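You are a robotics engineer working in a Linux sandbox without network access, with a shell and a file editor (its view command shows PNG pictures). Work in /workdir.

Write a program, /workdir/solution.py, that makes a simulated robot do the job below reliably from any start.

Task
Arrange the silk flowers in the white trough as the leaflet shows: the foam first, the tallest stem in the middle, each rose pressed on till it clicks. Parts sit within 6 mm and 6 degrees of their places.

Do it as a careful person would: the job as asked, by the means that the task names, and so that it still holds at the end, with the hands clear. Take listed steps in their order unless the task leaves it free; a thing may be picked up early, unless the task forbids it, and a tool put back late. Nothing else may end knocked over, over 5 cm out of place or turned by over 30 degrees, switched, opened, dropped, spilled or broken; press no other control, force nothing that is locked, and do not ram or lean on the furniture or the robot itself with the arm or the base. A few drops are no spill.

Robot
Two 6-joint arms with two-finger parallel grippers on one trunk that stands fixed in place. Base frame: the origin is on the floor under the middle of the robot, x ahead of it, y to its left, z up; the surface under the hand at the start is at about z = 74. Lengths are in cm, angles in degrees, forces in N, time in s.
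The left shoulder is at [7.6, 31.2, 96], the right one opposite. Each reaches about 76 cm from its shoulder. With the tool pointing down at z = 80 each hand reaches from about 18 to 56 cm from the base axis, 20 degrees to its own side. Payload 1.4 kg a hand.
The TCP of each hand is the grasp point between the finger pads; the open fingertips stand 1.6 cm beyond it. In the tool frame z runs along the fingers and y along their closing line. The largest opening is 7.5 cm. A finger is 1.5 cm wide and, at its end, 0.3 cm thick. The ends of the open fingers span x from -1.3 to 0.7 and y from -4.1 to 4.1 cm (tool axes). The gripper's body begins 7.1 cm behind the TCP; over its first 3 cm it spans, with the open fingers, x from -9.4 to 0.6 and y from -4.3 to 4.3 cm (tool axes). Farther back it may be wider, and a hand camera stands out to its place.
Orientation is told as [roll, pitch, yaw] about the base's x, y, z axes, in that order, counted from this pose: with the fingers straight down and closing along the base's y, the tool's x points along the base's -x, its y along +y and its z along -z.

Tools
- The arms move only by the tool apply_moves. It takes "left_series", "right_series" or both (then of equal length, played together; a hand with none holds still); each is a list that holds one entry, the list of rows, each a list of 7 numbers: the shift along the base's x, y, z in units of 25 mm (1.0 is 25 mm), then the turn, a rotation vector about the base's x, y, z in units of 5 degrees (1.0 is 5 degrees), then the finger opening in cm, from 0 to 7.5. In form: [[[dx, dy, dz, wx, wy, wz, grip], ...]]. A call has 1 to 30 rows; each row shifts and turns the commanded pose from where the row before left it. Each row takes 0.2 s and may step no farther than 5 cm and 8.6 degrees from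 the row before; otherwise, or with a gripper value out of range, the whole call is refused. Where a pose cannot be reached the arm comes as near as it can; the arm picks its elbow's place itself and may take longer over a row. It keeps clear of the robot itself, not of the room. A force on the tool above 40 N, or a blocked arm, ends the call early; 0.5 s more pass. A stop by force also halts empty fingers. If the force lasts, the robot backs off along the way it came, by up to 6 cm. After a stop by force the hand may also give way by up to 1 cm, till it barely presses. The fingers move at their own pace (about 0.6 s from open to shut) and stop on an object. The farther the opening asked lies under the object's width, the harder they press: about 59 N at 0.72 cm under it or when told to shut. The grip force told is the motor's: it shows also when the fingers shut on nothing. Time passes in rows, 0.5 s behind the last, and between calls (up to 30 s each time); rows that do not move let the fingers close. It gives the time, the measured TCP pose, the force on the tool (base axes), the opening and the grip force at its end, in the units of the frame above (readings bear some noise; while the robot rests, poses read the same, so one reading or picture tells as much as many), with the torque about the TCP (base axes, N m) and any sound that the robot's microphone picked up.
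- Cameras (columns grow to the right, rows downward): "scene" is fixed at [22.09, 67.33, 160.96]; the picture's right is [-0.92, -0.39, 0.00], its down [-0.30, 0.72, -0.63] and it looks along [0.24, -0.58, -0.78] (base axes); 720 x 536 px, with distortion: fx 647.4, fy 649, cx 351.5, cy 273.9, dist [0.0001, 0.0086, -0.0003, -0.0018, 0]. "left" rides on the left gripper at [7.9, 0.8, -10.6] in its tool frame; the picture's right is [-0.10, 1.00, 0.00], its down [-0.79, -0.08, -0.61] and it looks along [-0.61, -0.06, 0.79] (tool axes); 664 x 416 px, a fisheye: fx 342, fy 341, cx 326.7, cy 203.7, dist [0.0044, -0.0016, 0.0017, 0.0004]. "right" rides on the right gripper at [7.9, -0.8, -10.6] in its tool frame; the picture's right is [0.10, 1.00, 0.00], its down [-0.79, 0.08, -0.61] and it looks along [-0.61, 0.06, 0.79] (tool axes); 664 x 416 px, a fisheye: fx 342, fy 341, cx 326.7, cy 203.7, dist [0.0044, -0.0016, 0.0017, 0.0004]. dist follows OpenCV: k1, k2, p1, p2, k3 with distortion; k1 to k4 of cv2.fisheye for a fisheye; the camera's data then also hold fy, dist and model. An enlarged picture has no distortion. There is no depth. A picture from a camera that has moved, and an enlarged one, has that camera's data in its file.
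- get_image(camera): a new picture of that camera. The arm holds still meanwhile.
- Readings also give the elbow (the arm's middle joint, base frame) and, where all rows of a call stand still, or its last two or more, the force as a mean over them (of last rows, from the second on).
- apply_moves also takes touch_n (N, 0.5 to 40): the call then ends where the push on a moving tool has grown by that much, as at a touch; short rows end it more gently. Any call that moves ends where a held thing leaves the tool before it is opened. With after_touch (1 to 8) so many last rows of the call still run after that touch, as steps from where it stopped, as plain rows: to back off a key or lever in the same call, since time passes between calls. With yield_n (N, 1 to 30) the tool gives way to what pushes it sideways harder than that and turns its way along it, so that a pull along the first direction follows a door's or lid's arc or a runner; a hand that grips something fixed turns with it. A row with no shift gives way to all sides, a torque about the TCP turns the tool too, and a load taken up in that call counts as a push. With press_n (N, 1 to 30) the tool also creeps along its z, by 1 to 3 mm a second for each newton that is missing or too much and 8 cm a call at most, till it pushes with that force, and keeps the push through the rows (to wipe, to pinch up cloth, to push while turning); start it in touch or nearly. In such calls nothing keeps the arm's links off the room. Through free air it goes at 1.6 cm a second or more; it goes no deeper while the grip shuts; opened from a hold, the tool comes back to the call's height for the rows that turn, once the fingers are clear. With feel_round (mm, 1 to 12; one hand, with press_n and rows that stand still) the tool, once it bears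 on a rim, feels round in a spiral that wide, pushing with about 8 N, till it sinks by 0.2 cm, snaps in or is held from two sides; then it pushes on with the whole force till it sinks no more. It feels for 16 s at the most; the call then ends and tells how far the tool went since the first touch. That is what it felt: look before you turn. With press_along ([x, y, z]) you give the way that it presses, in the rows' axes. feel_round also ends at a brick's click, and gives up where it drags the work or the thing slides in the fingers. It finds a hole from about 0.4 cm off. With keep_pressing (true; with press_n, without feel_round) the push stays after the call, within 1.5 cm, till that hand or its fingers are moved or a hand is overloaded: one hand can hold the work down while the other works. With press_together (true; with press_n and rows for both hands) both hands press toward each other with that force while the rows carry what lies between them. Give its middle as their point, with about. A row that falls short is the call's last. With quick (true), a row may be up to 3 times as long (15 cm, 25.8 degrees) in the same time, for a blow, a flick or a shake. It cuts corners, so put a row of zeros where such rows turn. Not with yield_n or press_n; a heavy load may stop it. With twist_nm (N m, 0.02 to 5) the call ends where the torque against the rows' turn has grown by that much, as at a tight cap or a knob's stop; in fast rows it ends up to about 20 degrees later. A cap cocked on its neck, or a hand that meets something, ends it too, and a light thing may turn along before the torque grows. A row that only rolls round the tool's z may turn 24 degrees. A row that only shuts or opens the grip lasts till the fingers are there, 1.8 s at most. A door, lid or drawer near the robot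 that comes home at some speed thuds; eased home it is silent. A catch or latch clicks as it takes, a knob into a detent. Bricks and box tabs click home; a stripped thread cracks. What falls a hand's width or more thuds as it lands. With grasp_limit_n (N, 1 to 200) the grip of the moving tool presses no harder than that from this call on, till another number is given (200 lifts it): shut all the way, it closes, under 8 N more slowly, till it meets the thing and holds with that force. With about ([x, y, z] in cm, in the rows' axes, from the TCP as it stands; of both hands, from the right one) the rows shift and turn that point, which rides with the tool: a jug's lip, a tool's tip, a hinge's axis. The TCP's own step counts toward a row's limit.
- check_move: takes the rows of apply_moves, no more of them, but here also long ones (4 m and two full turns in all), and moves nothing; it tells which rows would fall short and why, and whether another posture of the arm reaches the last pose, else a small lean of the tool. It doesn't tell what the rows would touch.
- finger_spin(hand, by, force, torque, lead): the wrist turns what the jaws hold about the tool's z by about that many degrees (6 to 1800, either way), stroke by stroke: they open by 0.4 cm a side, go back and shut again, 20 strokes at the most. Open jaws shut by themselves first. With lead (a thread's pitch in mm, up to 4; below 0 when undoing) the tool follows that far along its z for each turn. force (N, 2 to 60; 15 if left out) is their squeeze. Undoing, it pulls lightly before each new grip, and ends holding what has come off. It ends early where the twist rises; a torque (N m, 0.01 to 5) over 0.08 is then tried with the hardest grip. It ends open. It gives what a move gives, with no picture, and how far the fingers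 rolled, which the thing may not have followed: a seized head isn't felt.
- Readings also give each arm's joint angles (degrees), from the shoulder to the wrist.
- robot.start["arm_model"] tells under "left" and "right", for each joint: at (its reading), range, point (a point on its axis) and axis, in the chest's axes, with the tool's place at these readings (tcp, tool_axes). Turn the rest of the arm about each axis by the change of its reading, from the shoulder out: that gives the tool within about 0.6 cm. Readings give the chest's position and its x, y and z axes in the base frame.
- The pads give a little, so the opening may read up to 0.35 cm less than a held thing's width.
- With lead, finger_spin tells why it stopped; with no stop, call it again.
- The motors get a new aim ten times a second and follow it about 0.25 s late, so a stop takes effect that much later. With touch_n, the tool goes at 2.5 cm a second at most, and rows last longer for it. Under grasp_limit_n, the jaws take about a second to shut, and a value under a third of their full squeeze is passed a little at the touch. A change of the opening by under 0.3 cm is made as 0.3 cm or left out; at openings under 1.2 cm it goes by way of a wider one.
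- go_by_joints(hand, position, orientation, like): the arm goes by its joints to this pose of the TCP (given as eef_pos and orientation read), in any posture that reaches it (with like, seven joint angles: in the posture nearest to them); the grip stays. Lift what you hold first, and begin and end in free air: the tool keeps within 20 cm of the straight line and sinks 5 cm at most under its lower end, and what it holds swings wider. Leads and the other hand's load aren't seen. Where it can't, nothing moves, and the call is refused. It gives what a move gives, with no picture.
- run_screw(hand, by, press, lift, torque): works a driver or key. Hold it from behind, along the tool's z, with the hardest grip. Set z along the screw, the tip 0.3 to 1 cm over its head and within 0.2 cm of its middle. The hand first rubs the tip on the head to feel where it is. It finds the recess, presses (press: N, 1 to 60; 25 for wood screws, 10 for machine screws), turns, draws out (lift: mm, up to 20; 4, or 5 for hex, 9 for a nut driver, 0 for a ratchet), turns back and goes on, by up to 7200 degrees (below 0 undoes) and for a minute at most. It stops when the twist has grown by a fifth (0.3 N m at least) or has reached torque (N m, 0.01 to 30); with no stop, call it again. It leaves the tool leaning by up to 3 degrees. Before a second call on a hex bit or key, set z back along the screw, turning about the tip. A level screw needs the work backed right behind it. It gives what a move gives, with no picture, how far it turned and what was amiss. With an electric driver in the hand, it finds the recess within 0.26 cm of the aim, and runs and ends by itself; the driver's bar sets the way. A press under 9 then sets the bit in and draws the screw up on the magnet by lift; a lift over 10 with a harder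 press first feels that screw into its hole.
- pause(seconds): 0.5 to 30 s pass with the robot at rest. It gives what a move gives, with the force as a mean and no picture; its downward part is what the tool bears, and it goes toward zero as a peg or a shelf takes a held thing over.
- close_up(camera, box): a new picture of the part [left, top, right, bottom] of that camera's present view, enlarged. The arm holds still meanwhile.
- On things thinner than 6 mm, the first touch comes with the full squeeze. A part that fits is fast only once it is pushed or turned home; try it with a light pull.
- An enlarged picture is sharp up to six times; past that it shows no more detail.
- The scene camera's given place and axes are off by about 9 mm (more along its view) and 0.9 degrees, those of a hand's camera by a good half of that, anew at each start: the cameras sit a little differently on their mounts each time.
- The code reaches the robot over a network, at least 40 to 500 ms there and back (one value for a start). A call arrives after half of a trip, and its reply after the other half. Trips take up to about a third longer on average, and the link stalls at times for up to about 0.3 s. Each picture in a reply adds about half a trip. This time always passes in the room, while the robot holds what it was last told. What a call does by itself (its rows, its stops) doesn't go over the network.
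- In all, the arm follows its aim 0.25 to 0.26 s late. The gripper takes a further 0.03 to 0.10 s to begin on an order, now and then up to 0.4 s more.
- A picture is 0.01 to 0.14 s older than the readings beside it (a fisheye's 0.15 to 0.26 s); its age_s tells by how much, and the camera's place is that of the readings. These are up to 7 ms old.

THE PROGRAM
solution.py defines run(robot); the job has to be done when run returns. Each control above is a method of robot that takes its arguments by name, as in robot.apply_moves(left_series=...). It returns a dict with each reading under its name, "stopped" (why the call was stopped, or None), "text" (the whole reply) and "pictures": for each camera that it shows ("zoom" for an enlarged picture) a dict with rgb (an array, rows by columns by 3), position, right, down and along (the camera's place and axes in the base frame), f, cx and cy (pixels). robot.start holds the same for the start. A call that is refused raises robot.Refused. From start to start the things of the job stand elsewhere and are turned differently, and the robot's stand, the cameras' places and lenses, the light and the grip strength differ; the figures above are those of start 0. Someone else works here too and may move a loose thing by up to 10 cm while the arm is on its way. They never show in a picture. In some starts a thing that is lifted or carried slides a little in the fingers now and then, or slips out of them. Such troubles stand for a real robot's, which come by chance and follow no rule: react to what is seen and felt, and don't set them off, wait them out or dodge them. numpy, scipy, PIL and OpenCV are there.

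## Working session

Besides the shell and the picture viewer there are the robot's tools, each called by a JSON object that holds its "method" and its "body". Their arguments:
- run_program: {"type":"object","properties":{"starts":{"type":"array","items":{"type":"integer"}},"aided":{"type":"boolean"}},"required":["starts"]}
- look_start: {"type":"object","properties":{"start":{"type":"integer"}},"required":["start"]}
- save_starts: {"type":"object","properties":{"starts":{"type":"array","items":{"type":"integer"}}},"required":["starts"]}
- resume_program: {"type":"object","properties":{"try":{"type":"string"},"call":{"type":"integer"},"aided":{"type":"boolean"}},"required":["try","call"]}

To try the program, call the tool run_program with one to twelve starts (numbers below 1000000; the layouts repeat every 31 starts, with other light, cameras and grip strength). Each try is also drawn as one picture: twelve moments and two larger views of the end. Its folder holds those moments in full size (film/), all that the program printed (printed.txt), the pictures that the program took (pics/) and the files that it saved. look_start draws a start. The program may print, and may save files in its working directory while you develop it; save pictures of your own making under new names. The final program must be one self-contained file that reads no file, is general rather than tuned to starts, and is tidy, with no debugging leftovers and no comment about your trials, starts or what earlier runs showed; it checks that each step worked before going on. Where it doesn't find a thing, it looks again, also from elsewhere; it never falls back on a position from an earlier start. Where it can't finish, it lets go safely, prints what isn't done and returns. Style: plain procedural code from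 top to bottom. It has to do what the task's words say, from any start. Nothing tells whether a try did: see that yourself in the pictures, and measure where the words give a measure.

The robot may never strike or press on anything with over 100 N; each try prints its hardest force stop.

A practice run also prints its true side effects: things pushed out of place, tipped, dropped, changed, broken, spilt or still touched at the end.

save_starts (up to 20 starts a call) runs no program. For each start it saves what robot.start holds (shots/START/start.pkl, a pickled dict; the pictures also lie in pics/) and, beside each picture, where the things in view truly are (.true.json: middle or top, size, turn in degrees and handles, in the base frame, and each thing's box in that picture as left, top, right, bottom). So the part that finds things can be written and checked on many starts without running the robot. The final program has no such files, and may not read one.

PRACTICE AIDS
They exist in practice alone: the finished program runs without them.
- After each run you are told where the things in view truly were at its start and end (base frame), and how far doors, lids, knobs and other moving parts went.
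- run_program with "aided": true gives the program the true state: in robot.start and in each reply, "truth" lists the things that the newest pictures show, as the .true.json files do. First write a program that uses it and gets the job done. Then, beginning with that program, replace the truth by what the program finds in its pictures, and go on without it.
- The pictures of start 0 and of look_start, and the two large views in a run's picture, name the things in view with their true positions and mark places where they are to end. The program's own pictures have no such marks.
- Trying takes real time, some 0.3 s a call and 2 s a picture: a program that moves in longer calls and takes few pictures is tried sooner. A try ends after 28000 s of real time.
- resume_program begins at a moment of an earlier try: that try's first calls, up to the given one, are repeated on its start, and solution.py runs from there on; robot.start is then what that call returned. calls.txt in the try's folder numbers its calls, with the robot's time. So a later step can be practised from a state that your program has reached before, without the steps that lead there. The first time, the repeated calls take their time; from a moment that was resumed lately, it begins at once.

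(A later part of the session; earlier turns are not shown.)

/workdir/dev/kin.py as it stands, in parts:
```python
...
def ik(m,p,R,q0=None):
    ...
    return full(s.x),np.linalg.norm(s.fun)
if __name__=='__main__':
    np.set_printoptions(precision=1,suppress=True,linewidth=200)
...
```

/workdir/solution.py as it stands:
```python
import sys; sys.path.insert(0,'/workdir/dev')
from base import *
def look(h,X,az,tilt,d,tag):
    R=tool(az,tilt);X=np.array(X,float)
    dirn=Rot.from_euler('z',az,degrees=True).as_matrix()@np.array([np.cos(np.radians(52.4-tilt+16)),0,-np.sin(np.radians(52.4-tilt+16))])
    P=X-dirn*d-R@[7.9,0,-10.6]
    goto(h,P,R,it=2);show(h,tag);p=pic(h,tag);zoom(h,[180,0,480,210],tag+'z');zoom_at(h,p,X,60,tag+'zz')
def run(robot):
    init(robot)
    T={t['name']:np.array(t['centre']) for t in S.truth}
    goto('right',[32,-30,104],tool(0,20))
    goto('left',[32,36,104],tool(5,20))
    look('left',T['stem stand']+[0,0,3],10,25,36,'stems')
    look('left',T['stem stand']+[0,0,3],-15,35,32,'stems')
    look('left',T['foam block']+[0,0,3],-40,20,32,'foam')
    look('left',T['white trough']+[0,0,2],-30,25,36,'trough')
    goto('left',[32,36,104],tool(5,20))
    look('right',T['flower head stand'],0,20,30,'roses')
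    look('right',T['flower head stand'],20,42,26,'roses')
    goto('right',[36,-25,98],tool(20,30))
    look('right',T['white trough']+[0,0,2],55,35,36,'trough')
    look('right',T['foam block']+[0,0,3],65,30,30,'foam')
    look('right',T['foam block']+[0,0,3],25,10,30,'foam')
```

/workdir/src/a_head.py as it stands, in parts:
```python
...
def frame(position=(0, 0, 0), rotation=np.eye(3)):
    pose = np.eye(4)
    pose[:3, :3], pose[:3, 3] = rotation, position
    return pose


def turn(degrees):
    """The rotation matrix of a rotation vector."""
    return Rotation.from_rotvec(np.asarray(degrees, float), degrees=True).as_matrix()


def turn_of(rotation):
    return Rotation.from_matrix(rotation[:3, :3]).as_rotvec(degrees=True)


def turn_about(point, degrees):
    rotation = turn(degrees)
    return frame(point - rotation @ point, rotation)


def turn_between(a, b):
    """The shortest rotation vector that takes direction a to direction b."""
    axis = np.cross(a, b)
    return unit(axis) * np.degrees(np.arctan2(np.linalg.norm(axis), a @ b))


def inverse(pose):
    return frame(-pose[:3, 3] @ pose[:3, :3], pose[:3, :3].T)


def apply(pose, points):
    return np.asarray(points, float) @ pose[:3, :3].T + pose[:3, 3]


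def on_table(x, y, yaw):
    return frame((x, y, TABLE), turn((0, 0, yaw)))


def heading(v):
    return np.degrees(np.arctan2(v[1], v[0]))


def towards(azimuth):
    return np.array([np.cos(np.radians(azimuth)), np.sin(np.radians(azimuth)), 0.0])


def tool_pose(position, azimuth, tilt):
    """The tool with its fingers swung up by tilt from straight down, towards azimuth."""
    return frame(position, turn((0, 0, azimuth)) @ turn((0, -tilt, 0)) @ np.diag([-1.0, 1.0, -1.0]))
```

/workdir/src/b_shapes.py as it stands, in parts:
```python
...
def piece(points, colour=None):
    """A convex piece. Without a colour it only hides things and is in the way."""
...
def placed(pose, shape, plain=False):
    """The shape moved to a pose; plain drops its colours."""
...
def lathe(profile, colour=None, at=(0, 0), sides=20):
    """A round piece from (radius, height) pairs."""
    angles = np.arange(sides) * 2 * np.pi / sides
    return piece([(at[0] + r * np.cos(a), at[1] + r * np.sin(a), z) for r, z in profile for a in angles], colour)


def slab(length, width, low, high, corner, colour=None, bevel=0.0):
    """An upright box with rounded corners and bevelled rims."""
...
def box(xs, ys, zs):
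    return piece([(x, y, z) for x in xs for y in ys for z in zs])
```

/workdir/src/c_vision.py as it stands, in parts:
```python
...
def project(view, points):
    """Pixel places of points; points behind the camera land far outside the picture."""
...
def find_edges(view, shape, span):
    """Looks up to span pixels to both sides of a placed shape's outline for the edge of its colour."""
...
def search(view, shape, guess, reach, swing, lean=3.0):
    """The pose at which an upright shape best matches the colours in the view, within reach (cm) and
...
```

View /workdir/tmp/a.png

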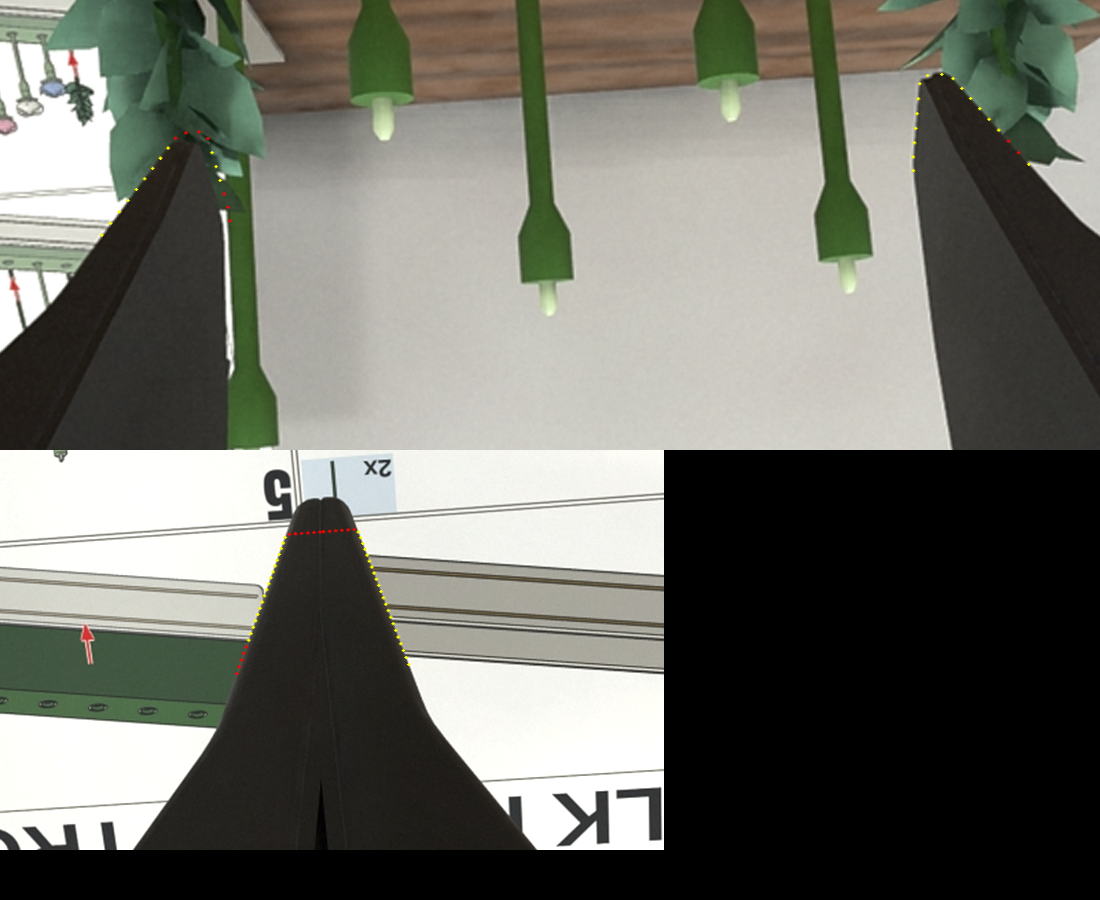

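```bash
cd /workdir; cat >> src/b_shapes.py <<'E'
def stem_shape(length):
    """A stem from its foot up: shaft and knob. The pin on top is left out."""
    return [lathe([(0.345, 0), (0.345, length - 2.8)], "stem"),
            lathe([(0.345, length - 2.9), (0.695, length - 2.1), (0.695, length - 0.9)], "stem")]


def gripper_shape(opening):
    """The hand in its tool frame, a little larger than it is."""
    shape = [box((-9.4, 0.9), (-5, 5), (-10, -6.5)), box((-8, -0.5), (-3.5, 3.5), (-22, -10))]
    root = [(0.7, -1, 0.9), (-3, -1, 0.7)]
    for side in (-1, 1):
        for corners in (root + [(0.7, 1.75, 0.35), (-0.6, 1.75, 0.35)],
                        root + [(0.7, -7, 3.6), (-9.4, -7, 3.6), (-9.4, -5.3, 2)]):
            shape.append(piece([(x, side * (opening / 2 + y), z) for x, z, thick in corners for y in (-0.05, thick)]))
    return shape


def fingertips_shape(opening):
    """The exact ends of the fingers in the tool frame; a plain block hides their cut."""
    corners = [(0.6, 1.6, 0.27), (-0.47, 1.6, 0.27), (0.6, -0.9, 0.72), (-2.67, -0.9, 0.45)]
    shape = []
    for side in (-1, 1):
        shape.append(piece([(x, side * (opening / 2 + y), z) for x, z, thick in corners for y in (0, thick)], "dark"))
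        shape.append(box((-6, 0.9), (side * (opening / 2 - 1), side * (opening / 2 + 2)), (-4, -0.7)))
    return shape


FOAM_HEIGHT = 6.62
HOLES = (-13.2, -9.2, -4.6, 0.0, 4.6, 9.2, 13.2)
FOAM = [slab(29.2, 5.4, 0, FOAM_HEIGHT, 0.4, "foam")] + [
    lathe([(0.825, FOAM_HEIGHT), (0.825, FOAM_HEIGHT + 0.02)], "white", (x, 0), 12) for x in HOLES]

RIM = 5.7
TROUGH = [slab(30.8, 7.0, 0, RIM, 0.8, "white", 0.29), slab(31.4, 7.5, -0.3, 0.55, 0.8)] + [
    piece([(x, side * y, z + dz) for x in (-14.6, 14.6) for y in (3.5, 3.52) for dz in (-0.11, 0.11)], "gold")
    for side in (-1, 1) for z in (1.27, 4.48)]

SEAT = 1.3
TUBES = ((7.5, 4.5), (0, 4.5), (-7.5, 4.5), (3.75, -0.5), (-3.75, -0.5), (7.5, -5.5), (-7.5, -5.5))
STEM_STAND = [slab(20, 15.6, 0, 1.2, 0.2, "wood", 0.13)] + [lathe([(1.05, 1.2), (1.05, 4.15)], "wood", at) for at in TUBES]

CUPS = ((-3.5, -3.5), (3.5, -3.5), (-7, 4), (0, 4), (7, 4))
ROSE_STAND = [slab(20, 14, 0, 1.2, 0.2, "wood", 0.13)] + [lathe([(1.28, 1.2), (1.28, 2.1)], "wood", at) for at in CUPS]


E
cat > src/d_motion.py <<'E'
# ---------------------------------------------------------------- the arms

class Trouble(Exception):
    """A step did not work."""


def read_pose(reading, name):
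    rotation = Rotation.from_euler("xyz", reading[name + "_orientation"], degrees=True).as_matrix()
    return frame(reading[name + "_eef_pos"], rotation @ np.diag([-1.0, 1.0, -1.0]))


def camera_pose(picture):
    axes = np.array([picture["right"], picture["down"], picture["along"]]).T
    return frame(picture["position"], Rotation.from_matrix(axes).as_matrix())


def make_hand(robot, name):
    """A hand's state. fix takes its read pose to its true one; mount is its camera in the tool frame."""
    picture = robot.start["pictures"][name]
    read = read_pose(robot.start, name)
    grey = np.median(picture["rgb"][-20:-4, 230:430].reshape(-1, 3), 0)
    mount = inverse(read) @ camera_pose(picture)
    return SimpleNamespace(robot=robot, name=name, side=1 if name == "left" else -1, reply=robot.start, read=read,
                           base=np.array(robot.start["arm_model"][name]["point"][0]) * (1, 1, 0),
                           grip=7.5, width=robot.start[name + "_width"], fix=np.eye(4), told_mount=mount, mount=mount,
                           white=np.float32(grey / grey[1]), lens=picture, other=None)


def tool(hand):
    return hand.fix @ hand.read


def outward(hand, point):
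    """The azimuth from the arm's base to a point."""
    return heading(point - hand.base)


def reach_margin(hand, pose):
    """About how many degrees the nearest joint keeps from its end of travel at a tool pose."""
    wrist = apply(pose, (-4.4, 0, -16.6))
    plane = turn((0, 0, outward(hand, wrist)))
    axes, (radial, _, height) = plane.T @ pose[:3, :3], (wrist - hand.base) @ plane
    yaw, pitch = np.arcsin(np.clip(axes[1, 2], -1, 1)), np.arctan2(-axes[2, 2], axes[0, 2])
    roll = np.arctan2(-axes[1, 0], axes[1, 1])
    ahead, above = radial - 2 - 7.4 * np.cos(pitch), height - 96 + 7.4 * np.sin(pitch)
    span, upper, fore = np.hypot(ahead, above), 26.4, 25.2
    if span >= upper + fore:
        return 10 * (upper + fore - span) - 25
    bend = np.degrees(np.arccos((span ** 2 - upper ** 2 - fore ** 2) / (2 * upper * fore)))
    shoulder = np.degrees(np.arctan2(ahead, above) - np.arccos((span ** 2 + upper ** 2 - fore ** 2) / (2 * span * upper)))
    elbow = bend + 13.8
    wrist_pitch = np.degrees(pitch) + 90 - shoulder - elbow
    return min(bend - 25, 172 - elbow, shoulder + 85, 86 - abs(wrist_pitch), 80 - np.degrees(abs(yaw)),
               115 - np.degrees(abs(roll)))


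def note(hand, reply):
    for h in (hand, hand.other):
        h.reply, h.read, h.width = reply, read_pose(reply, h.name), reply[h.name + "_width"]


def play(hand, rows, **options):
    """Plays rows of shift (cm) and turn (degrees). Tells why the arm stopped early, if it did."""
    rows = [[*map(float, np.r_[row[:3]] / 2.5), *map(float, np.r_[row[3:]] / 5), float(hand.grip)] for row in rows]
    for k in range(0, len(rows), 30):
        note(hand, hand.robot.apply_moves(**{hand.name + "_series": [rows[k:k + 30]]}, **options))
        if hand.reply["stopped"]:
            return hand.reply["stopped"]
    return None


def rows_between(hand, start, end, pace):
    """Rows that take the tool from one true pose to another, pace cm at a time."""
    shift = end[:3, 3] - start[:3, 3]
    spin = turn_of(inverse(hand.fix) @ end @ inverse(start) @ hand.fix)
    count = int(max(np.linalg.norm(shift) / pace, np.linalg.norm(spin) / min(2.5 * pace, 8)) + 1)
    return [np.r_[shift, spin] / count] * count


def move(hand, *poses, pace=3.0):
    """Moves through free air by way of the poses."""
    rows, start = [], tool(hand)
    for pose in poses:
        rows += rows_between(hand, start, pose, pace)
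        start = pose
    stopped = play(hand, rows + [np.zeros(6)])
    if stopped:
        raise Trouble(f"the {hand.name} hand was stopped on its way ({stopped})")


def settle(hand, pose, within=0.08, pivot=(0, 0, 0)):
    """Works off what the soft joints fall short of a pose, as measured at a point of the tool frame."""
    for _ in range(6):
        now = tool(hand)
        if np.linalg.norm(apply(pose, pivot) - apply(now, pivot)) < within and np.linalg.norm(turn_of(pose @ inverse(now))) < 0.8:
            break
        move(hand, pose, pace=1.0)


def set_grip(hand, opening, **options):
    hand.grip = opening
    play(hand, [np.zeros(6)] * 2, **options)


def raised(pose, cm):
    return frame(UP * cm) @ pose


E
cat > src/e_look.py <<'E'
# ---------------------------------------------------------------- looking

def view_of(picture, pose, white):
    return SimpleNamespace(rgb=picture["rgb"].astype(np.float32) / white, pose=pose, f=picture["f"],
                           fy=picture.get("fy", picture["f"]), cx=picture["cx"], cy=picture["cy"],
                           dist=picture.get("dist"), model=picture.get("model"), hands=[])


def snap(hand, points=None, margin=18):
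    """A picture from a hand's camera: the whole view, or enlarged round the points."""
    if points is None:
        picture = hand.robot.get_image(camera=hand.name)["pictures"][hand.name]
    else:
        lens = view_of(hand.lens, tool(hand) @ hand.mount, hand.white)
        size = np.array(lens.rgb.shape[1::-1])
        pixels = np.clip(project(lens, np.asarray(points)), 0, size)
        half = np.clip((pixels.max(0) - pixels.min(0)) / 2 + margin, 45, 200)
        middle = np.clip((pixels.max(0) + pixels.min(0)) / 2, half, size - half)
        corners = [int(c) for c in (*(middle - half), *(middle + half))]
        picture = hand.robot.close_up(camera=hand.name, box=corners)["pictures"]["zoom"]
    hand.read = camera_pose(picture) @ inverse(hand.told_mount)
    view = view_of(picture, tool(hand) @ hand.mount, hand.white)
    view.hands = placed(tool(hand), gripper_shape(hand.width))
    return view


def calibrate(hand):
    """Finds how the camera sits on the hand, from the open fingertips against the far background."""
    tips = fingertips_shape(hand.width)
    best = (0, None)
    for azimuth, tilt in ((15, 62), (35, 70), (0, 75)):
        move(hand, tool_pose(hand.base + (30, 0, 104), hand.side * azimuth, tilt))
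        view = snap(hand, apply(tool(hand), np.vstack([p.points for p in tips if p.colour])), 25)
        view.hands = []
        pose, quality = best_fit([view], tips, tool(hand), (0.6, 0.6, 0.6, 0.1, 0.1, 0.6), 0.9)
        best = max(best, (quality, inverse(pose) @ view.pose), key=lambda b: b[0])
        if quality > 0.8:
            break
    if best[0] < 0.5:
        raise Trouble(f"the {hand.name} camera does not show the fingertips")
    hand.mount = best[1]


def level(hand, view, pose, height):
    """A thing seen at pose truly stands upright at height: corrects the hand and its view by that."""
    correction = turn_about(tool(hand)[:3, 3], turn_between(pose[:3, 2], UP))
    correction = raised(correction, height - apply(correction, pose[:3, 3])[2])
    correct(hand, view, correction)
    return correction @ pose


def correct(hand, view, correction):
    hand.fix = correction @ hand.fix
    view.pose, view.hands = correction @ view.pose, placed(correction, view.hands)


def view_pose(hand, point, azimuth, elevation, distance, lift=16):
    """The tool pose from which the camera sees a point, lift degrees clear of the fingertips."""
    pose = tool_pose((0, 0, 0), azimuth, 52.4 + lift - elevation)
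    sight = towards(azimuth) * np.cos(np.radians(elevation)) - UP * np.sin(np.radians(elevation))
    return frame(point - sight * distance - apply(pose, hand.told_mount[:3, 3])) @ pose


def corners(shape, pose):
    return apply(pose, np.vstack([p.points for p in shape]))


E
cat > dev/build.py <<'E'
import glob,sys
src=''.join(open(f).read() for f in sorted(glob.glob('/workdir/src/[a-z]_*.py')))
if len(sys.argv)>1:
    src+='\n\n'+open('/workdir/dev/hooks.py').read()
    if sys.argv[1]!='-': src+='\n\n'+open(sys.argv[1]).read()
open('/workdir/solution.py','w').write(src.rstrip()+'\n')
E
cat > dev/hooks.py <<'E'
import pickle as _pk, os as _os, time as _time
np.set_printoptions(precision=2,suppress=True,linewidth=200)
_N=[0]
_snap=snap
def snap(hand,*a,**k):
    v=_snap(hand,*a,**k);_N[0]+=1;v.n=_N[0];v.tool=tool(hand);v.read=hand.read;v.hand=hand.name;v.white=hand.white;v.joints=hand.reply[hand.name+'_joint angles'];v.width=hand.width
    d=dict(vars(v));d['rgb']=cv2.imencode('.webp',np.clip(v.rgb*hand.white+.5,0,255).astype(np.uint8),[cv2.IMWRITE_WEBP_QUALITY,101])[1]
    _pk.dump(d,open(f'v{v.n:03d}.pkl','wb'));return v
_best_fit=best_fit
def best_fit(views,shape,pose,slack,*a,**k):
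    t=_time.time();r=_best_fit(views,shape,pose,slack,*a,**k)
    ns=[v.n for v in views if hasattr(v,'n')];d=inverse(pose)@r[0]
    _pk.dump(dict(ns=ns,poses=[v.pose for v in views],hands=[v.hands for v in views],shape=shape,guess=pose,slack=slack,pose=r[0],q=r[1],a=a,k=k),open(f'f{_N[0]:03d}_{len([f for f in _os.listdir(".") if f.startswith("f%03d_"%_N[0])])}.pkl','wb'))
    print('   fit',ns,len(shape),shape[0].colour,'q %.2f'%r[1],r[0][:3,3],'moved',d[:3,3],turn_of(d).round(1),'%.1fs'%(_time.time()-t))
    return r
def show(h,tag=''):
    r=h.reply;n=h.name;print(tag,r['time_s'],tool(h)[:3,3],r[n+'_orientation'],'F',r.get(n+'_mean force',r[n+'_force']),'w',r[n+'_width'],r[n+'_gripper_force'],'lean',turn_of(h.fix).round(1),r['stopped'] or '',[l for l in r['text'].split('\n') if 'sound' in l.lower() or 'click' in l.lower()] or '')
E
cat > dev/x1.py <<'E'
def see(h,shape,g):
    v=snap(h);p,val=search(v,shape,g,7,15);p,q=best_fit([v],shape,p,(2,2,2,5,5,5),.6);p=level(h,v,p,TABLE)
    v=snap(h,corners(shape,p));p,q=best_fit([v],shape,p,(1,1,1,3,3,3),.6);return level(h,v,p,TABLE)
def run(robot):
    L,R=make_hand(robot,'left'),make_hand(robot,'right');L.other=R;R.other=L
    T={t['name']:on_table(*t['centre'][:2],t['yaw']) for t in robot.start['truth']}
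    for h in (L,R): calibrate(h)
    g=T['stem stand'];move(L,view_pose(L,g[:3,3]+UP*3,outward(L,g[:3,3]),42,33));st=see(L,STEM_STAND,g);show(L)
    foot=st@frame((*TUBES[0],SEAT));sh=stem_shape(17.9);k=apply(foot,(0,0,16.4));az=outward(L,k)
    G=tool_pose(k,az,40);pre=frame(-towards(az)*4+UP*2)@G
    set_grip(L,4);move(L,raised(pre,4),pre)
    v=snap(L,apply(foot,[(0,0,18),(0,0,10)]));foot,q=best_fit([v],sh,foot,(.7,.7,.5,2,2,.01),pivot=(0,0,16.4))
    G=tool_pose(apply(foot,(0,0,16.4)),az,40);move(L,G,pace=1.5);settle(L,G);show(L)
    v=snap(L,apply(foot,[(0,0,18),(0,0,12)]));foot,q=best_fit([v],sh,foot,(.7,.7,.5,2,2,.01),pivot=(0,0,16.4));print(apply(inverse(tool(L))@foot,(0,0,16.4)))
    set_grip(L,0);show(L,'shut');snap(L)
    move(L,raised(G,5),pace=1);show(L,'up')
    G=tool_pose((44,16,106),-20,40);move(L,raised(tool(L),8),G);show(L)
    foot=tool(L)@inverse(tool_pose((0,0,16.4),0,40))
    move(R,view_pose(R,foot[:3,3],55,5,26,5));snap(R);snap(R,[foot[:3,3]],60)
    move(R,tool_pose((36,-30,102),0,30))
    g=T['flower head stand'];move(R,view_pose(R,g[:3,3]+UP*1,outward(R,g[:3,3]),42,30));rs=see(R,ROSE_STAND,g);show(R)
    foot=rs@frame((*CUPS[0],SEAT));k=apply(foot,(0,0,2.6));az=outward(R,k)
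    G=tool_pose(k,az,35);pre=frame(-towards(az)*3+UP*4)@G
    set_grip(R,5.5);move(R,raised(pre,4),pre)
    v=snap(R,corners(ROSE_STAND,rs));rs,q=best_fit([v],ROSE_STAND,rs,(1,1,1,3,3,3),.6);rs=level(R,v,rs,TABLE)
    foot=rs@frame((*CUPS[0],SEAT));G=tool_pose(apply(foot,(0,0,2.6)),az,35);move(R,G,pace=1.5);settle(R,G);show(R)
    snap(R,apply(foot,[(0,0,0),(0,0,4)]),30)
    for lim in (5,15,30,200):
        set_grip(R,0,grasp_limit_n=lim);show(R,lim)
    snap(R,apply(foot,[(0,0,0),(0,0,4)]),30)
    move(R,raised(G,5),pace=1);show(R,'up');snap(R,[tool(R)[:3,3]],70)
    G=tool_pose((42,-10,104),50,85);move(R,raised(tool(R),15),G);show(R)
    foot=tool(R)@inverse(tool_pose((0,0,2.6),0,35))
    move(L,view_pose(L,foot[:3,3],-100,0,26,-10));show(L);snap(L);snap(L,[foot[:3,3]],50)
E
cat > dev/sv.py <<'E'
import sys,pickle,glob,time,os
for _f in sorted(glob.glob('/workdir/src/[a-z]_*.py')): exec(compile(open(_f).read(),_f,'exec'))
np.set_printoptions(precision=2,suppress=True,linewidth=200)
def load(f): return pickle.load(open(f,'rb'))
def rundir(r): return sorted(glob.glob(f'/workdir/runs/{r}*'))[-1]
def getv(r,n):
    v=SimpleNamespace(**load(f'{rundir(r)}/v{n:03d}.pkl'));v.rgb=cv2.imdecode(v.rgb,1).astype(np.float32)/v.white;return v
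def getf(r,name):
    f=SimpleNamespace(**load(f'{rundir(r)}/f{name}.pkl'));f.views=[getv(r,n) for n in f.ns]
    for v,p,h in zip(f.views,f.poses,f.hands): v.pose=p;v.hands=h
    return f
def overlay(v,shapes,sc=1):
    im=cv2.resize(np.clip(v.rgb[:,:,::-1]*1.15,0,255).astype(np.uint8),None,fx=sc,fy=sc,interpolation=cv2.INTER_CUBIC)
    for sh in shapes:
        e=find_edges(v,sh,4)
        for u,s,c in zip(project(v,e.points),e.shift,e.clear):
            cv2.circle(im,tuple(int(round(x*16)) for x in (u+.5)*sc-.5),20,(0,255,255) if c>.5 and abs(s)<2 else (0,0,255),-1,cv2.LINE_AA,4)
    return im
def montage(ims,n,out='/workdir/tmp/a.png',sc=1,labels=None):
    ims=[cv2.resize(i,None,fx=sc,fy=sc,interpolation=cv2.INTER_AREA) if sc!=1 else i for i in ims]
    H=max(i.shape[0] for i in ims);W=max(i.shape[1] for i in ims)
    M=np.zeros(((len(ims)+n-1)//n*H,n*W,3),np.uint8)
    for k,i in enumerate(ims):
        M[k//n*H:k//n*H+i.shape[0],k%n*W:k%n*W+i.shape[1]]=i
        if labels: cv2.putText(M,str(labels[k]),(k%n*W+3,k//n*H+14),0,.45,(255,0,255),1)
    cv2.imwrite(out,M)
def shown(r,n):
    v=getv(r,n);sh=[]
    for f in sorted(glob.glob(f'{rundir(r)}/f[0-9]*.pkl')):
        if not 0<=int(os.path.basename(f)[1:4])-n<8: continue
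        f=load(f)
        if n in f['ns']: sh.append(placed(v.pose@inverse(f['poses'][f['ns'].index(n)])@f['pose'],f['shape']))
    return overlay(v,sh)[::-1,::-1].copy()
if __name__=='__main__':
    ns=[int(a) for a in sys.argv[4:]]
    montage([shown(sys.argv[1],n) for n in ns],int(sys.argv[2]),sc=float(sys.argv[3]),labels=ns)
E
cat > tmp/t.py <<'E'
import sys; sys.path.insert(0,'/workdir/dev')
from sv import *
import kin
M=load('shots/0/start.pkl')['arm_model'];h=SimpleNamespace(base=np.array([6,30,0.]))
for p,az,t in [((49.7,4.1,100),-31,30),((49.7,4.1,88),-90,10),((36,4,80),-90,20),((33,30,82),0,40),((40,14,104),-50,80),((45,10,95),20,45)]:
    T=tool_pose(p,az,t);print(kin.ik(M['left'],np.array(p),T[:3,:3]),reach_margin(h,T))
E
python3 tmp/t.py; python3 dev/build.py dev/x1.py
```

```text
(array([30.63, 37.63,  0.  , 52.13, 60.24, 89.81, -0.32]), np.float64(1.4237430846381675e-11)) 13.22399774874193
(array([ 32.04,  68.57,   0.  ,  19.4 ,  86.68,  81.53, -57.56]), np.float64(5.030193438075381e-12)) -20.975541349510372
(array([ 39.18,  32.17,   0.  , 105.31,  29.58,  74.62, -49.06]), np.float64(2.944678906194156e-14)) 56.51514032398528
(array([  0.01,  -8.28,   0.  , 160.49, -12.21,  90.  ,   0.01]), np.float64(2.0830746212881439e-13)) 11.473573713028003
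(array([  9.57, -19.58,   0.  , 141.76, -19.14,  50.3 ,  -8.41]), np.float64(1.0369497392383695e-11)) 30.240131063461433
(array([ 36.63,  17.96,   0.  ,  96.66,  36.57, 126.19,  47.04]), np.float64(2.0572022209850214e-10)) 43.81581878529547
```

{"method": "run_program", "body": {"starts": [10], "aided": true}}

```text
start 10: the program ran to its end; ended at 67 s after 48 calls; force stops 0; side effects: sf stem2 is still touched; sf head2 is still touched; picture: runs/010_start10/film.png
truly, at the start (base frame, cm): white trough middle [49.7, 4.1, 76.9], turned -90.0 degrees; foam block middle [36.7, 4.1, 77.3], turned -90.0 degrees; short stem middle [51.0, 40.5, 80.7], turned -94.0 degrees; medium stem middle [56.0, 43.9, 82.5], turned -94.0 degrees; tall stem middle [55.4, 28.8, 84.3], turned -94.0 degrees; medium stem middle [55.9, 36.3, 82.5], turned -94.0 degrees; short stem middle [50.5, 33.0, 80.7], turned -94.0 degrees; leaf sprig middle [46.4, 44.7, 81.8], turned -94.0 degrees; leaf sprig middle [45.4, 29.7, 81.8], turned -94.0 degrees; blue silk rose middle [45.4, -29.3, 77.4], turned -118.0 degrees; white silk rose middle [50.4, -35.9, 77.4], turned -118.0 degrees; pink silk rose middle [48.6, -23.1, 77.4], turned -118.0 degrees; white silk rose middle [56.9, -23.6, 77.4], turned -118.0 degrees; blue silk rose middle [53.6, -29.7, 77.4], turned -118.0 degrees; flower head stand middle [50.1, -27.9, 75.1], turned -118.0 degrees; stem stand middle [51.2, 36.7, 76.1], turned -94.0 degrees
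truly, at the end (base frame, cm): white trough middle [49.7, 4.1, 76.9], turned -90.0 degrees; foam block middle [36.7, 4.1, 77.3], turned -90.0 degrees; short stem middle [51.0, 40.5, 80.7], turned -94.0 degrees; medium stem middle [56.0, 43.9, 82.5], turned -94.0 degrees; tall stem middle [46.8, 5.9, 95.1], turned 168.0 degrees; medium stem middle [55.9, 36.3, 82.5], turned -94.0 degrees; short stem middle [50.4, 33.0, 80.7], turned -94.0 degrees; leaf sprig middle [46.4, 44.7, 81.8], turned -94.0 degrees; leaf sprig middle [45.3, 29.7, 81.8], turned -94.0 degrees; blue silk rose middle [45.4, -29.4, 77.4], turned -118.0 degrees; white silk rose middle [50.4, -35.9, 77.4], turned -118.0 degrees; pink silk rose middle [42.8, -10.5, 103.6], turned -65.0 degrees; white silk rose middle [56.9, -23.6, 77.4], turned -118.0 degrees; blue silk rose middle [53.6, -29.8, 77.4], turned -118.0 degrees; flower head stand middle [50.1, -27.9, 75.1], turned -118.0 degrees; leaflet middle [76.1, 4.1, 87.3], turned -90.0 degrees
   fit [1] 4 dark q 0.97 [ 35.56  30.12 103.68] moved [ 0.54  0.21 -0.35] [ 0.   0.  -0.2] 0.0s
   fit [2] 4 dark q 1.00 [ 35.92 -30.17 103.9 ] moved [ 0.03 -0.14 -0.03] [-0.   0.   0.3] 0.0s
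   fit [3] 8 wood q 0.52 [50.62 36.49 73.17] moved [-0.18 -0.07  0.76] [-2.  -2.7 -1.9] 0.3s
   fit [4] 8 wood q 0.57 [51.21 36.92 73.99] moved [-0.04 -0.02 -0.01] [-0.6  0.7  0.2] 0.5s
 8.2 [38.51 33.96 93.44] [-0.1, -26.9, 9.0] F [-1.0, 0.0, -0.3] w 7.51 0.1 lean [ 0.4 -2.3  0. ]  
   fit [5] 2 stem q 0.89 [59.05 28.58 74.77] moved [ 0.05  3.69 -0.53] [ 3.8  0.4 -0. ] 0.1s
 22.8 [57.97 28.56 91.26] [-0.8, -37.8, -0.8] F [-1.4, -0.2, -0.7] w 4.0 0.0 lean [ 0.4 -2.3  0. ]  
   fit [6] 2 stem q 0.67 [59.09 28.82 75.54] moved [-0.25  0.07  0.77] [ 2.4 -0.1  0. ] 0.1s
[ 0.09  0.27 -0.84]
shut 24.9 [58.02 28.59 91.34] [-0.6, -38.0, -0.8] F [-1.47, 0.25, 0.04] w 0.96 58.4 lean [ 0.4 -2.3  0. ]  
up 27.2 [57.96 28.55 95.64] [-0.6, -37.3, -1.0] F [-0.4, -0.9, 0.1] w 0.96 57.9 lean [ 0.4 -2.3  0. ]  
 30.1 [ 43.63  15.71 105.69] [-1.2, -38.1, -19.5] F [2.0, -1.6, 0.0] w 0.96 57.8 lean [ 0.4 -2.3  0. ]  
   fit [10] 6 wood q 0.56 [ 50.76 -28.08  74.77] moved [-0.33 -0.83  1.22] [ 0.1 -3.8  0.9] 0.2s
   fit [11] 6 wood q 0.64 [ 50.29 -27.27  74.05] moved [-0.05 -0.01  0.05] [0.2 0.1 0.1] 0.0s
 39.8 [ 39.52 -27.96  88.94] [0.1, -26.8, 2.5] F [-0.4, 0.1, 0.9] w 7.51 0.0 lean [ 3.   2.1 -0. ]  
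   fit [12] 6 wood q 0.59 [ 50.12 -27.04  74.18] moved [-0.16 -0.2   0.18] [ 0.3  0.4 -0.6] 0.3s
 49.9 [ 48.53 -22.36  77.87] [-4.0, -37.2, 12.2] F [0.3, -0.3, 0.5] w 5.51 0.1 lean [ 2.8  2.5 -0. ]  
5 52.6 [ 48.45 -22.45  77.86] [-4.0, -36.8, 12.2] F [-0.44, 0.36, -0.38] w 3.7 5.8 lean [ 2.8  2.5 -0. ]  
15 53.7 [ 48.45 -22.44  77.86] [-4.0, -36.8, 12.2] F [-0.29, 0.44, 0.28] w 3.66 14.8 lean [ 2.8  2.5 -0. ]  
30 54.8 [ 48.45 -22.46  77.85] [-3.9, -36.7, 12.2] F [-1.42, 0.26, 0.03] w 3.66 29.0 lean [ 2.8  2.5 -0. ]  
200 55.9 [ 48.45 -22.45  77.87] [-3.9, -36.7, 12.2] F [-0.08, 0.56, -0.07] w 3.66 57.9 lean [ 2.8  2.5 -0. ]  
up 58.5 [ 48.67 -22.61  82.61] [-3.9, -36.5, 12.2] F [-0.5, -0.2, -1.1] w 3.66 57.5 lean [ 2.8  2.5 -0. ]  
 62.8 [ 43.09 -10.91 105.28] [-35.9, -83.7, 85.5] F [1.0, -0.2, 1.0] w 3.66 58.1 lean [ 2.8  2.5 -0. ]  
 65.9 [ 46.11   4.09 101.98] [-2.4, -43.2, -97.7] F [2.6, -1.7, 2.1] w 0.96 57.7 lean [ 0.4 -2.3  0. ]
```

```bash
cd /workdir; ls; ls src dev runs; wc -l src/*.py dev/*.py; cat src/a_head.py src/b_shapes.py
```

```text
dev
pics
runs
shots
solution.py
src
start0
tmp
dev:
__pycache__
base.py
build.py
hooks.py
kin.py
models.py
sv.py
vis.py
x1.py

runs:
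002_start1
004_start5
005_start0
006_start0
007_start10
008_start5
009_start7
009_start9
010_start10

src:
a_head.py
b_shapes.py
c_vision.py
d_motion.py
e_look.py
   70 src/a_head.py
   87 src/b_shapes.py
  224 src/c_vision.py
  108 src/d_motion.py
   67 src/e_look.py
   69 dev/base.py
    6 dev/build.py
   17 dev/hooks.py
   35 dev/kin.py
   44 dev/models.py
   36 dev/sv.py
   24 dev/vis.py
   34 dev/x1.py
  821 total
"""Arrange the silk flowers in the trough as the leaflet shows. Lengths are in cm."""
from types import SimpleNamespace

import cv2
import numpy as np
from scipy.spatial import ConvexHull
from scipy.spatial.transform import Rotation

UP = np.array([0.0, 0.0, 1.0])
TABLE = 74.0
RANDOM = np.random.default_rng(0)


# ---------------------------------------------------------------- poses (4 x 4 matrices)

def unit(v):
    return v / (np.linalg.norm(v, axis=-1, keepdims=True) + 1e-12)


def frame(position=(0, 0, 0), rotation=np.eye(3)):
    pose = np.eye(4)
    pose[:3, :3], pose[:3, 3] = rotation, position
    return pose


def turn(degrees):
    """The rotation matrix of a rotation vector."""
    return Rotation.from_rotvec(np.asarray(degrees, float), degrees=True).as_matrix()


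def turn_of(rotation):
    return Rotation.from_matrix(rotation[:3, :3]).as_rotvec(degrees=True)


def turn_about(point, degrees):
    rotation = turn(degrees)
    return frame(point - rotation @ point, rotation)


def turn_between(a, b):
    """The shortest rotation vector that takes direction a to direction b."""
    axis = np.cross(a, b)
    return unit(axis) * np.degrees(np.arctan2(np.linalg.norm(axis), a @ b))


def inverse(pose):
    return frame(-pose[:3, 3] @ pose[:3, :3], pose[:3, :3].T)


def apply(pose, points):
    return np.asarray(points, float) @ pose[:3, :3].T + pose[:3, 3]


def on_table(x, y, yaw):
    return frame((x, y, TABLE), turn((0, 0, yaw)))


def heading(v):
    return np.degrees(np.arctan2(v[1], v[0]))


def towards(azimuth):
    return np.array([np.cos(np.radians(azimuth)), np.sin(np.radians(azimuth)), 0.0])


def tool_pose(position, azimuth, tilt):
    """The tool with its fingers swung up by tilt from straight down, towards azimuth."""
    return frame(position, turn((0, 0, azimuth)) @ turn((0, -tilt, 0)) @ np.diag([-1.0, 1.0, -1.0]))


# ---------------------------------------------------------------- shapes (lists of convex pieces)

def piece(points, colour=None):
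    """A convex piece. Without a colour it only hides things and is in the way."""
    points = np.asarray(points, float)
    hull = ConvexHull(points)
    edges = np.array([(*np.delete(corners, k), face, other)
                      for face, (corners, others) in enumerate(zip(hull.simplices, hull.neighbors))
                      for k, other in enumerate(others) if face < other])
    return SimpleNamespace(points=points, planes=hull.equations, edges=edges, colour=colour)


def placed(pose, shape, plain=False):
    """The shape moved to a pose; plain drops its colours."""
    moved = []
    for p in shape:
        normals = p.planes[:, :3] @ pose[:3, :3].T
        planes = np.c_[normals, p.planes[:, 3] - normals @ pose[:3, 3]]
        moved.append(SimpleNamespace(points=apply(pose, p.points), planes=planes, edges=p.edges,
                                     colour=None if plain else p.colour))
    return moved


def lathe(profile, colour=None, at=(0, 0), sides=20):
    """A round piece from (radius, height) pairs."""
    angles = np.arange(sides) * 2 * np.pi / sides
    return piece([(at[0] + r * np.cos(a), at[1] + r * np.sin(a), z) for r, z in profile for a in angles], colour)


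def slab(length, width, low, high, corner, colour=None, bevel=0.0):
    """An upright box with rounded corners and bevelled rims."""
    arc = np.radians([0, 30, 60, 90])
    levels = [(bevel, low), (0, low + bevel), (0, high - bevel), (bevel, high)]
    return piece([(sx * (length / 2 - corner + (corner - inset) * np.cos(a)),
                   sy * (width / 2 - corner + (corner - inset) * np.sin(a)), z)
                  for inset, z in levels for sx in (-1, 1) for sy in (-1, 1) for a in arc], colour)


def box(xs, ys, zs):
    return piece([(x, y, z) for x in xs for y in ys for z in zs])


def stem_shape(length):
    """A stem from its foot up: shaft and knob. The pin on top is left out."""
    return [lathe([(0.345, 0), (0.345, length - 2.8)], "stem"),
            lathe([(0.345, length - 2.9), (0.695, length - 2.1), (0.695, length - 0.9)], "stem")]


def gripper_shape(opening):
    """The hand in its tool frame, a little larger than it is."""
    shape = [box((-9.4, 0.9), (-5, 5), (-10, -6.5)), box((-8, -0.5), (-3.5, 3.5), (-22, -10))]
    root = [(0.7, -1, 0.9), (-3, -1, 0.7)]
    for side in (-1, 1):
        for corners in (root + [(0.7, 1.75, 0.35), (-0.6, 1.75, 0.35)],
                        root + [(0.7, -7, 3.6), (-9.4, -7, 3.6), (-9.4, -5.3, 2)]):
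            shape.append(piece([(x, side * (opening / 2 + y), z) for x, z, thick in corners for y in (-0.05, thick)]))
    return shape


def fingertips_shape(opening):
    """The exact ends of the fingers in the tool frame; a plain block hides their cut."""
    corners = [(0.6, 1.6, 0.27), (-0.47, 1.6, 0.27), (0.6, -0.9, 0.72), (-2.67, -0.9, 0.45)]
    shape = []
    for side in (-1, 1):
        shape.append(piece([(x, side * (opening / 2 + y), z) for x, z, thick in corners for y in (0, thick)], "dark"))
        shape.append(box((-6, 0.9), (side * (opening / 2 - 1), side * (opening / 2 + 2)), (-4, -0.7)))
    return shape


FOAM_HEIGHT = 6.62
HOLES = (-13.2, -9.2, -4.6, 0.0, 4.6, 9.2, 13.2)
FOAM = [slab(29.2, 5.4, 0, FOAM_HEIGHT, 0.4, "foam")] + [
    lathe([(0.825, FOAM_HEIGHT), (0.825, FOAM_HEIGHT + 0.02)], "white", (x, 0), 12) for x in HOLES]

RIM = 5.7
TROUGH = [slab(30.8, 7.0, 0, RIM, 0.8, "white", 0.29), slab(31.4, 7.5, -0.3, 0.55, 0.8)] + [
    piece([(x, side * y, z + dz) for x in (-14.6, 14.6) for y in (3.5, 3.52) for dz in (-0.11, 0.11)], "gold")
    for side in (-1, 1) for z in (1.27, 4.48)]

SEAT = 1.3
TUBES = ((7.5, 4.5), (0, 4.5), (-7.5, 4.5), (3.75, -0.5), (-3.75, -0.5), (7.5, -5.5), (-7.5, -5.5))
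STEM_STAND = [slab(20, 15.6, 0, 1.2, 0.2, "wood", 0.13)] + [lathe([(1.05, 1.2), (1.05, 4.15)], "wood", at) for at in TUBES]

CUPS = ((-3.5, -3.5), (3.5, -3.5), (-7, 4), (0, 4), (7, 4))
ROSE_STAND = [slab(20, 14, 0, 1.2, 0.2, "wood", 0.13)] + [lathe([(1.28, 1.2), (1.28, 2.1)], "wood", at) for at in CUPS]
```

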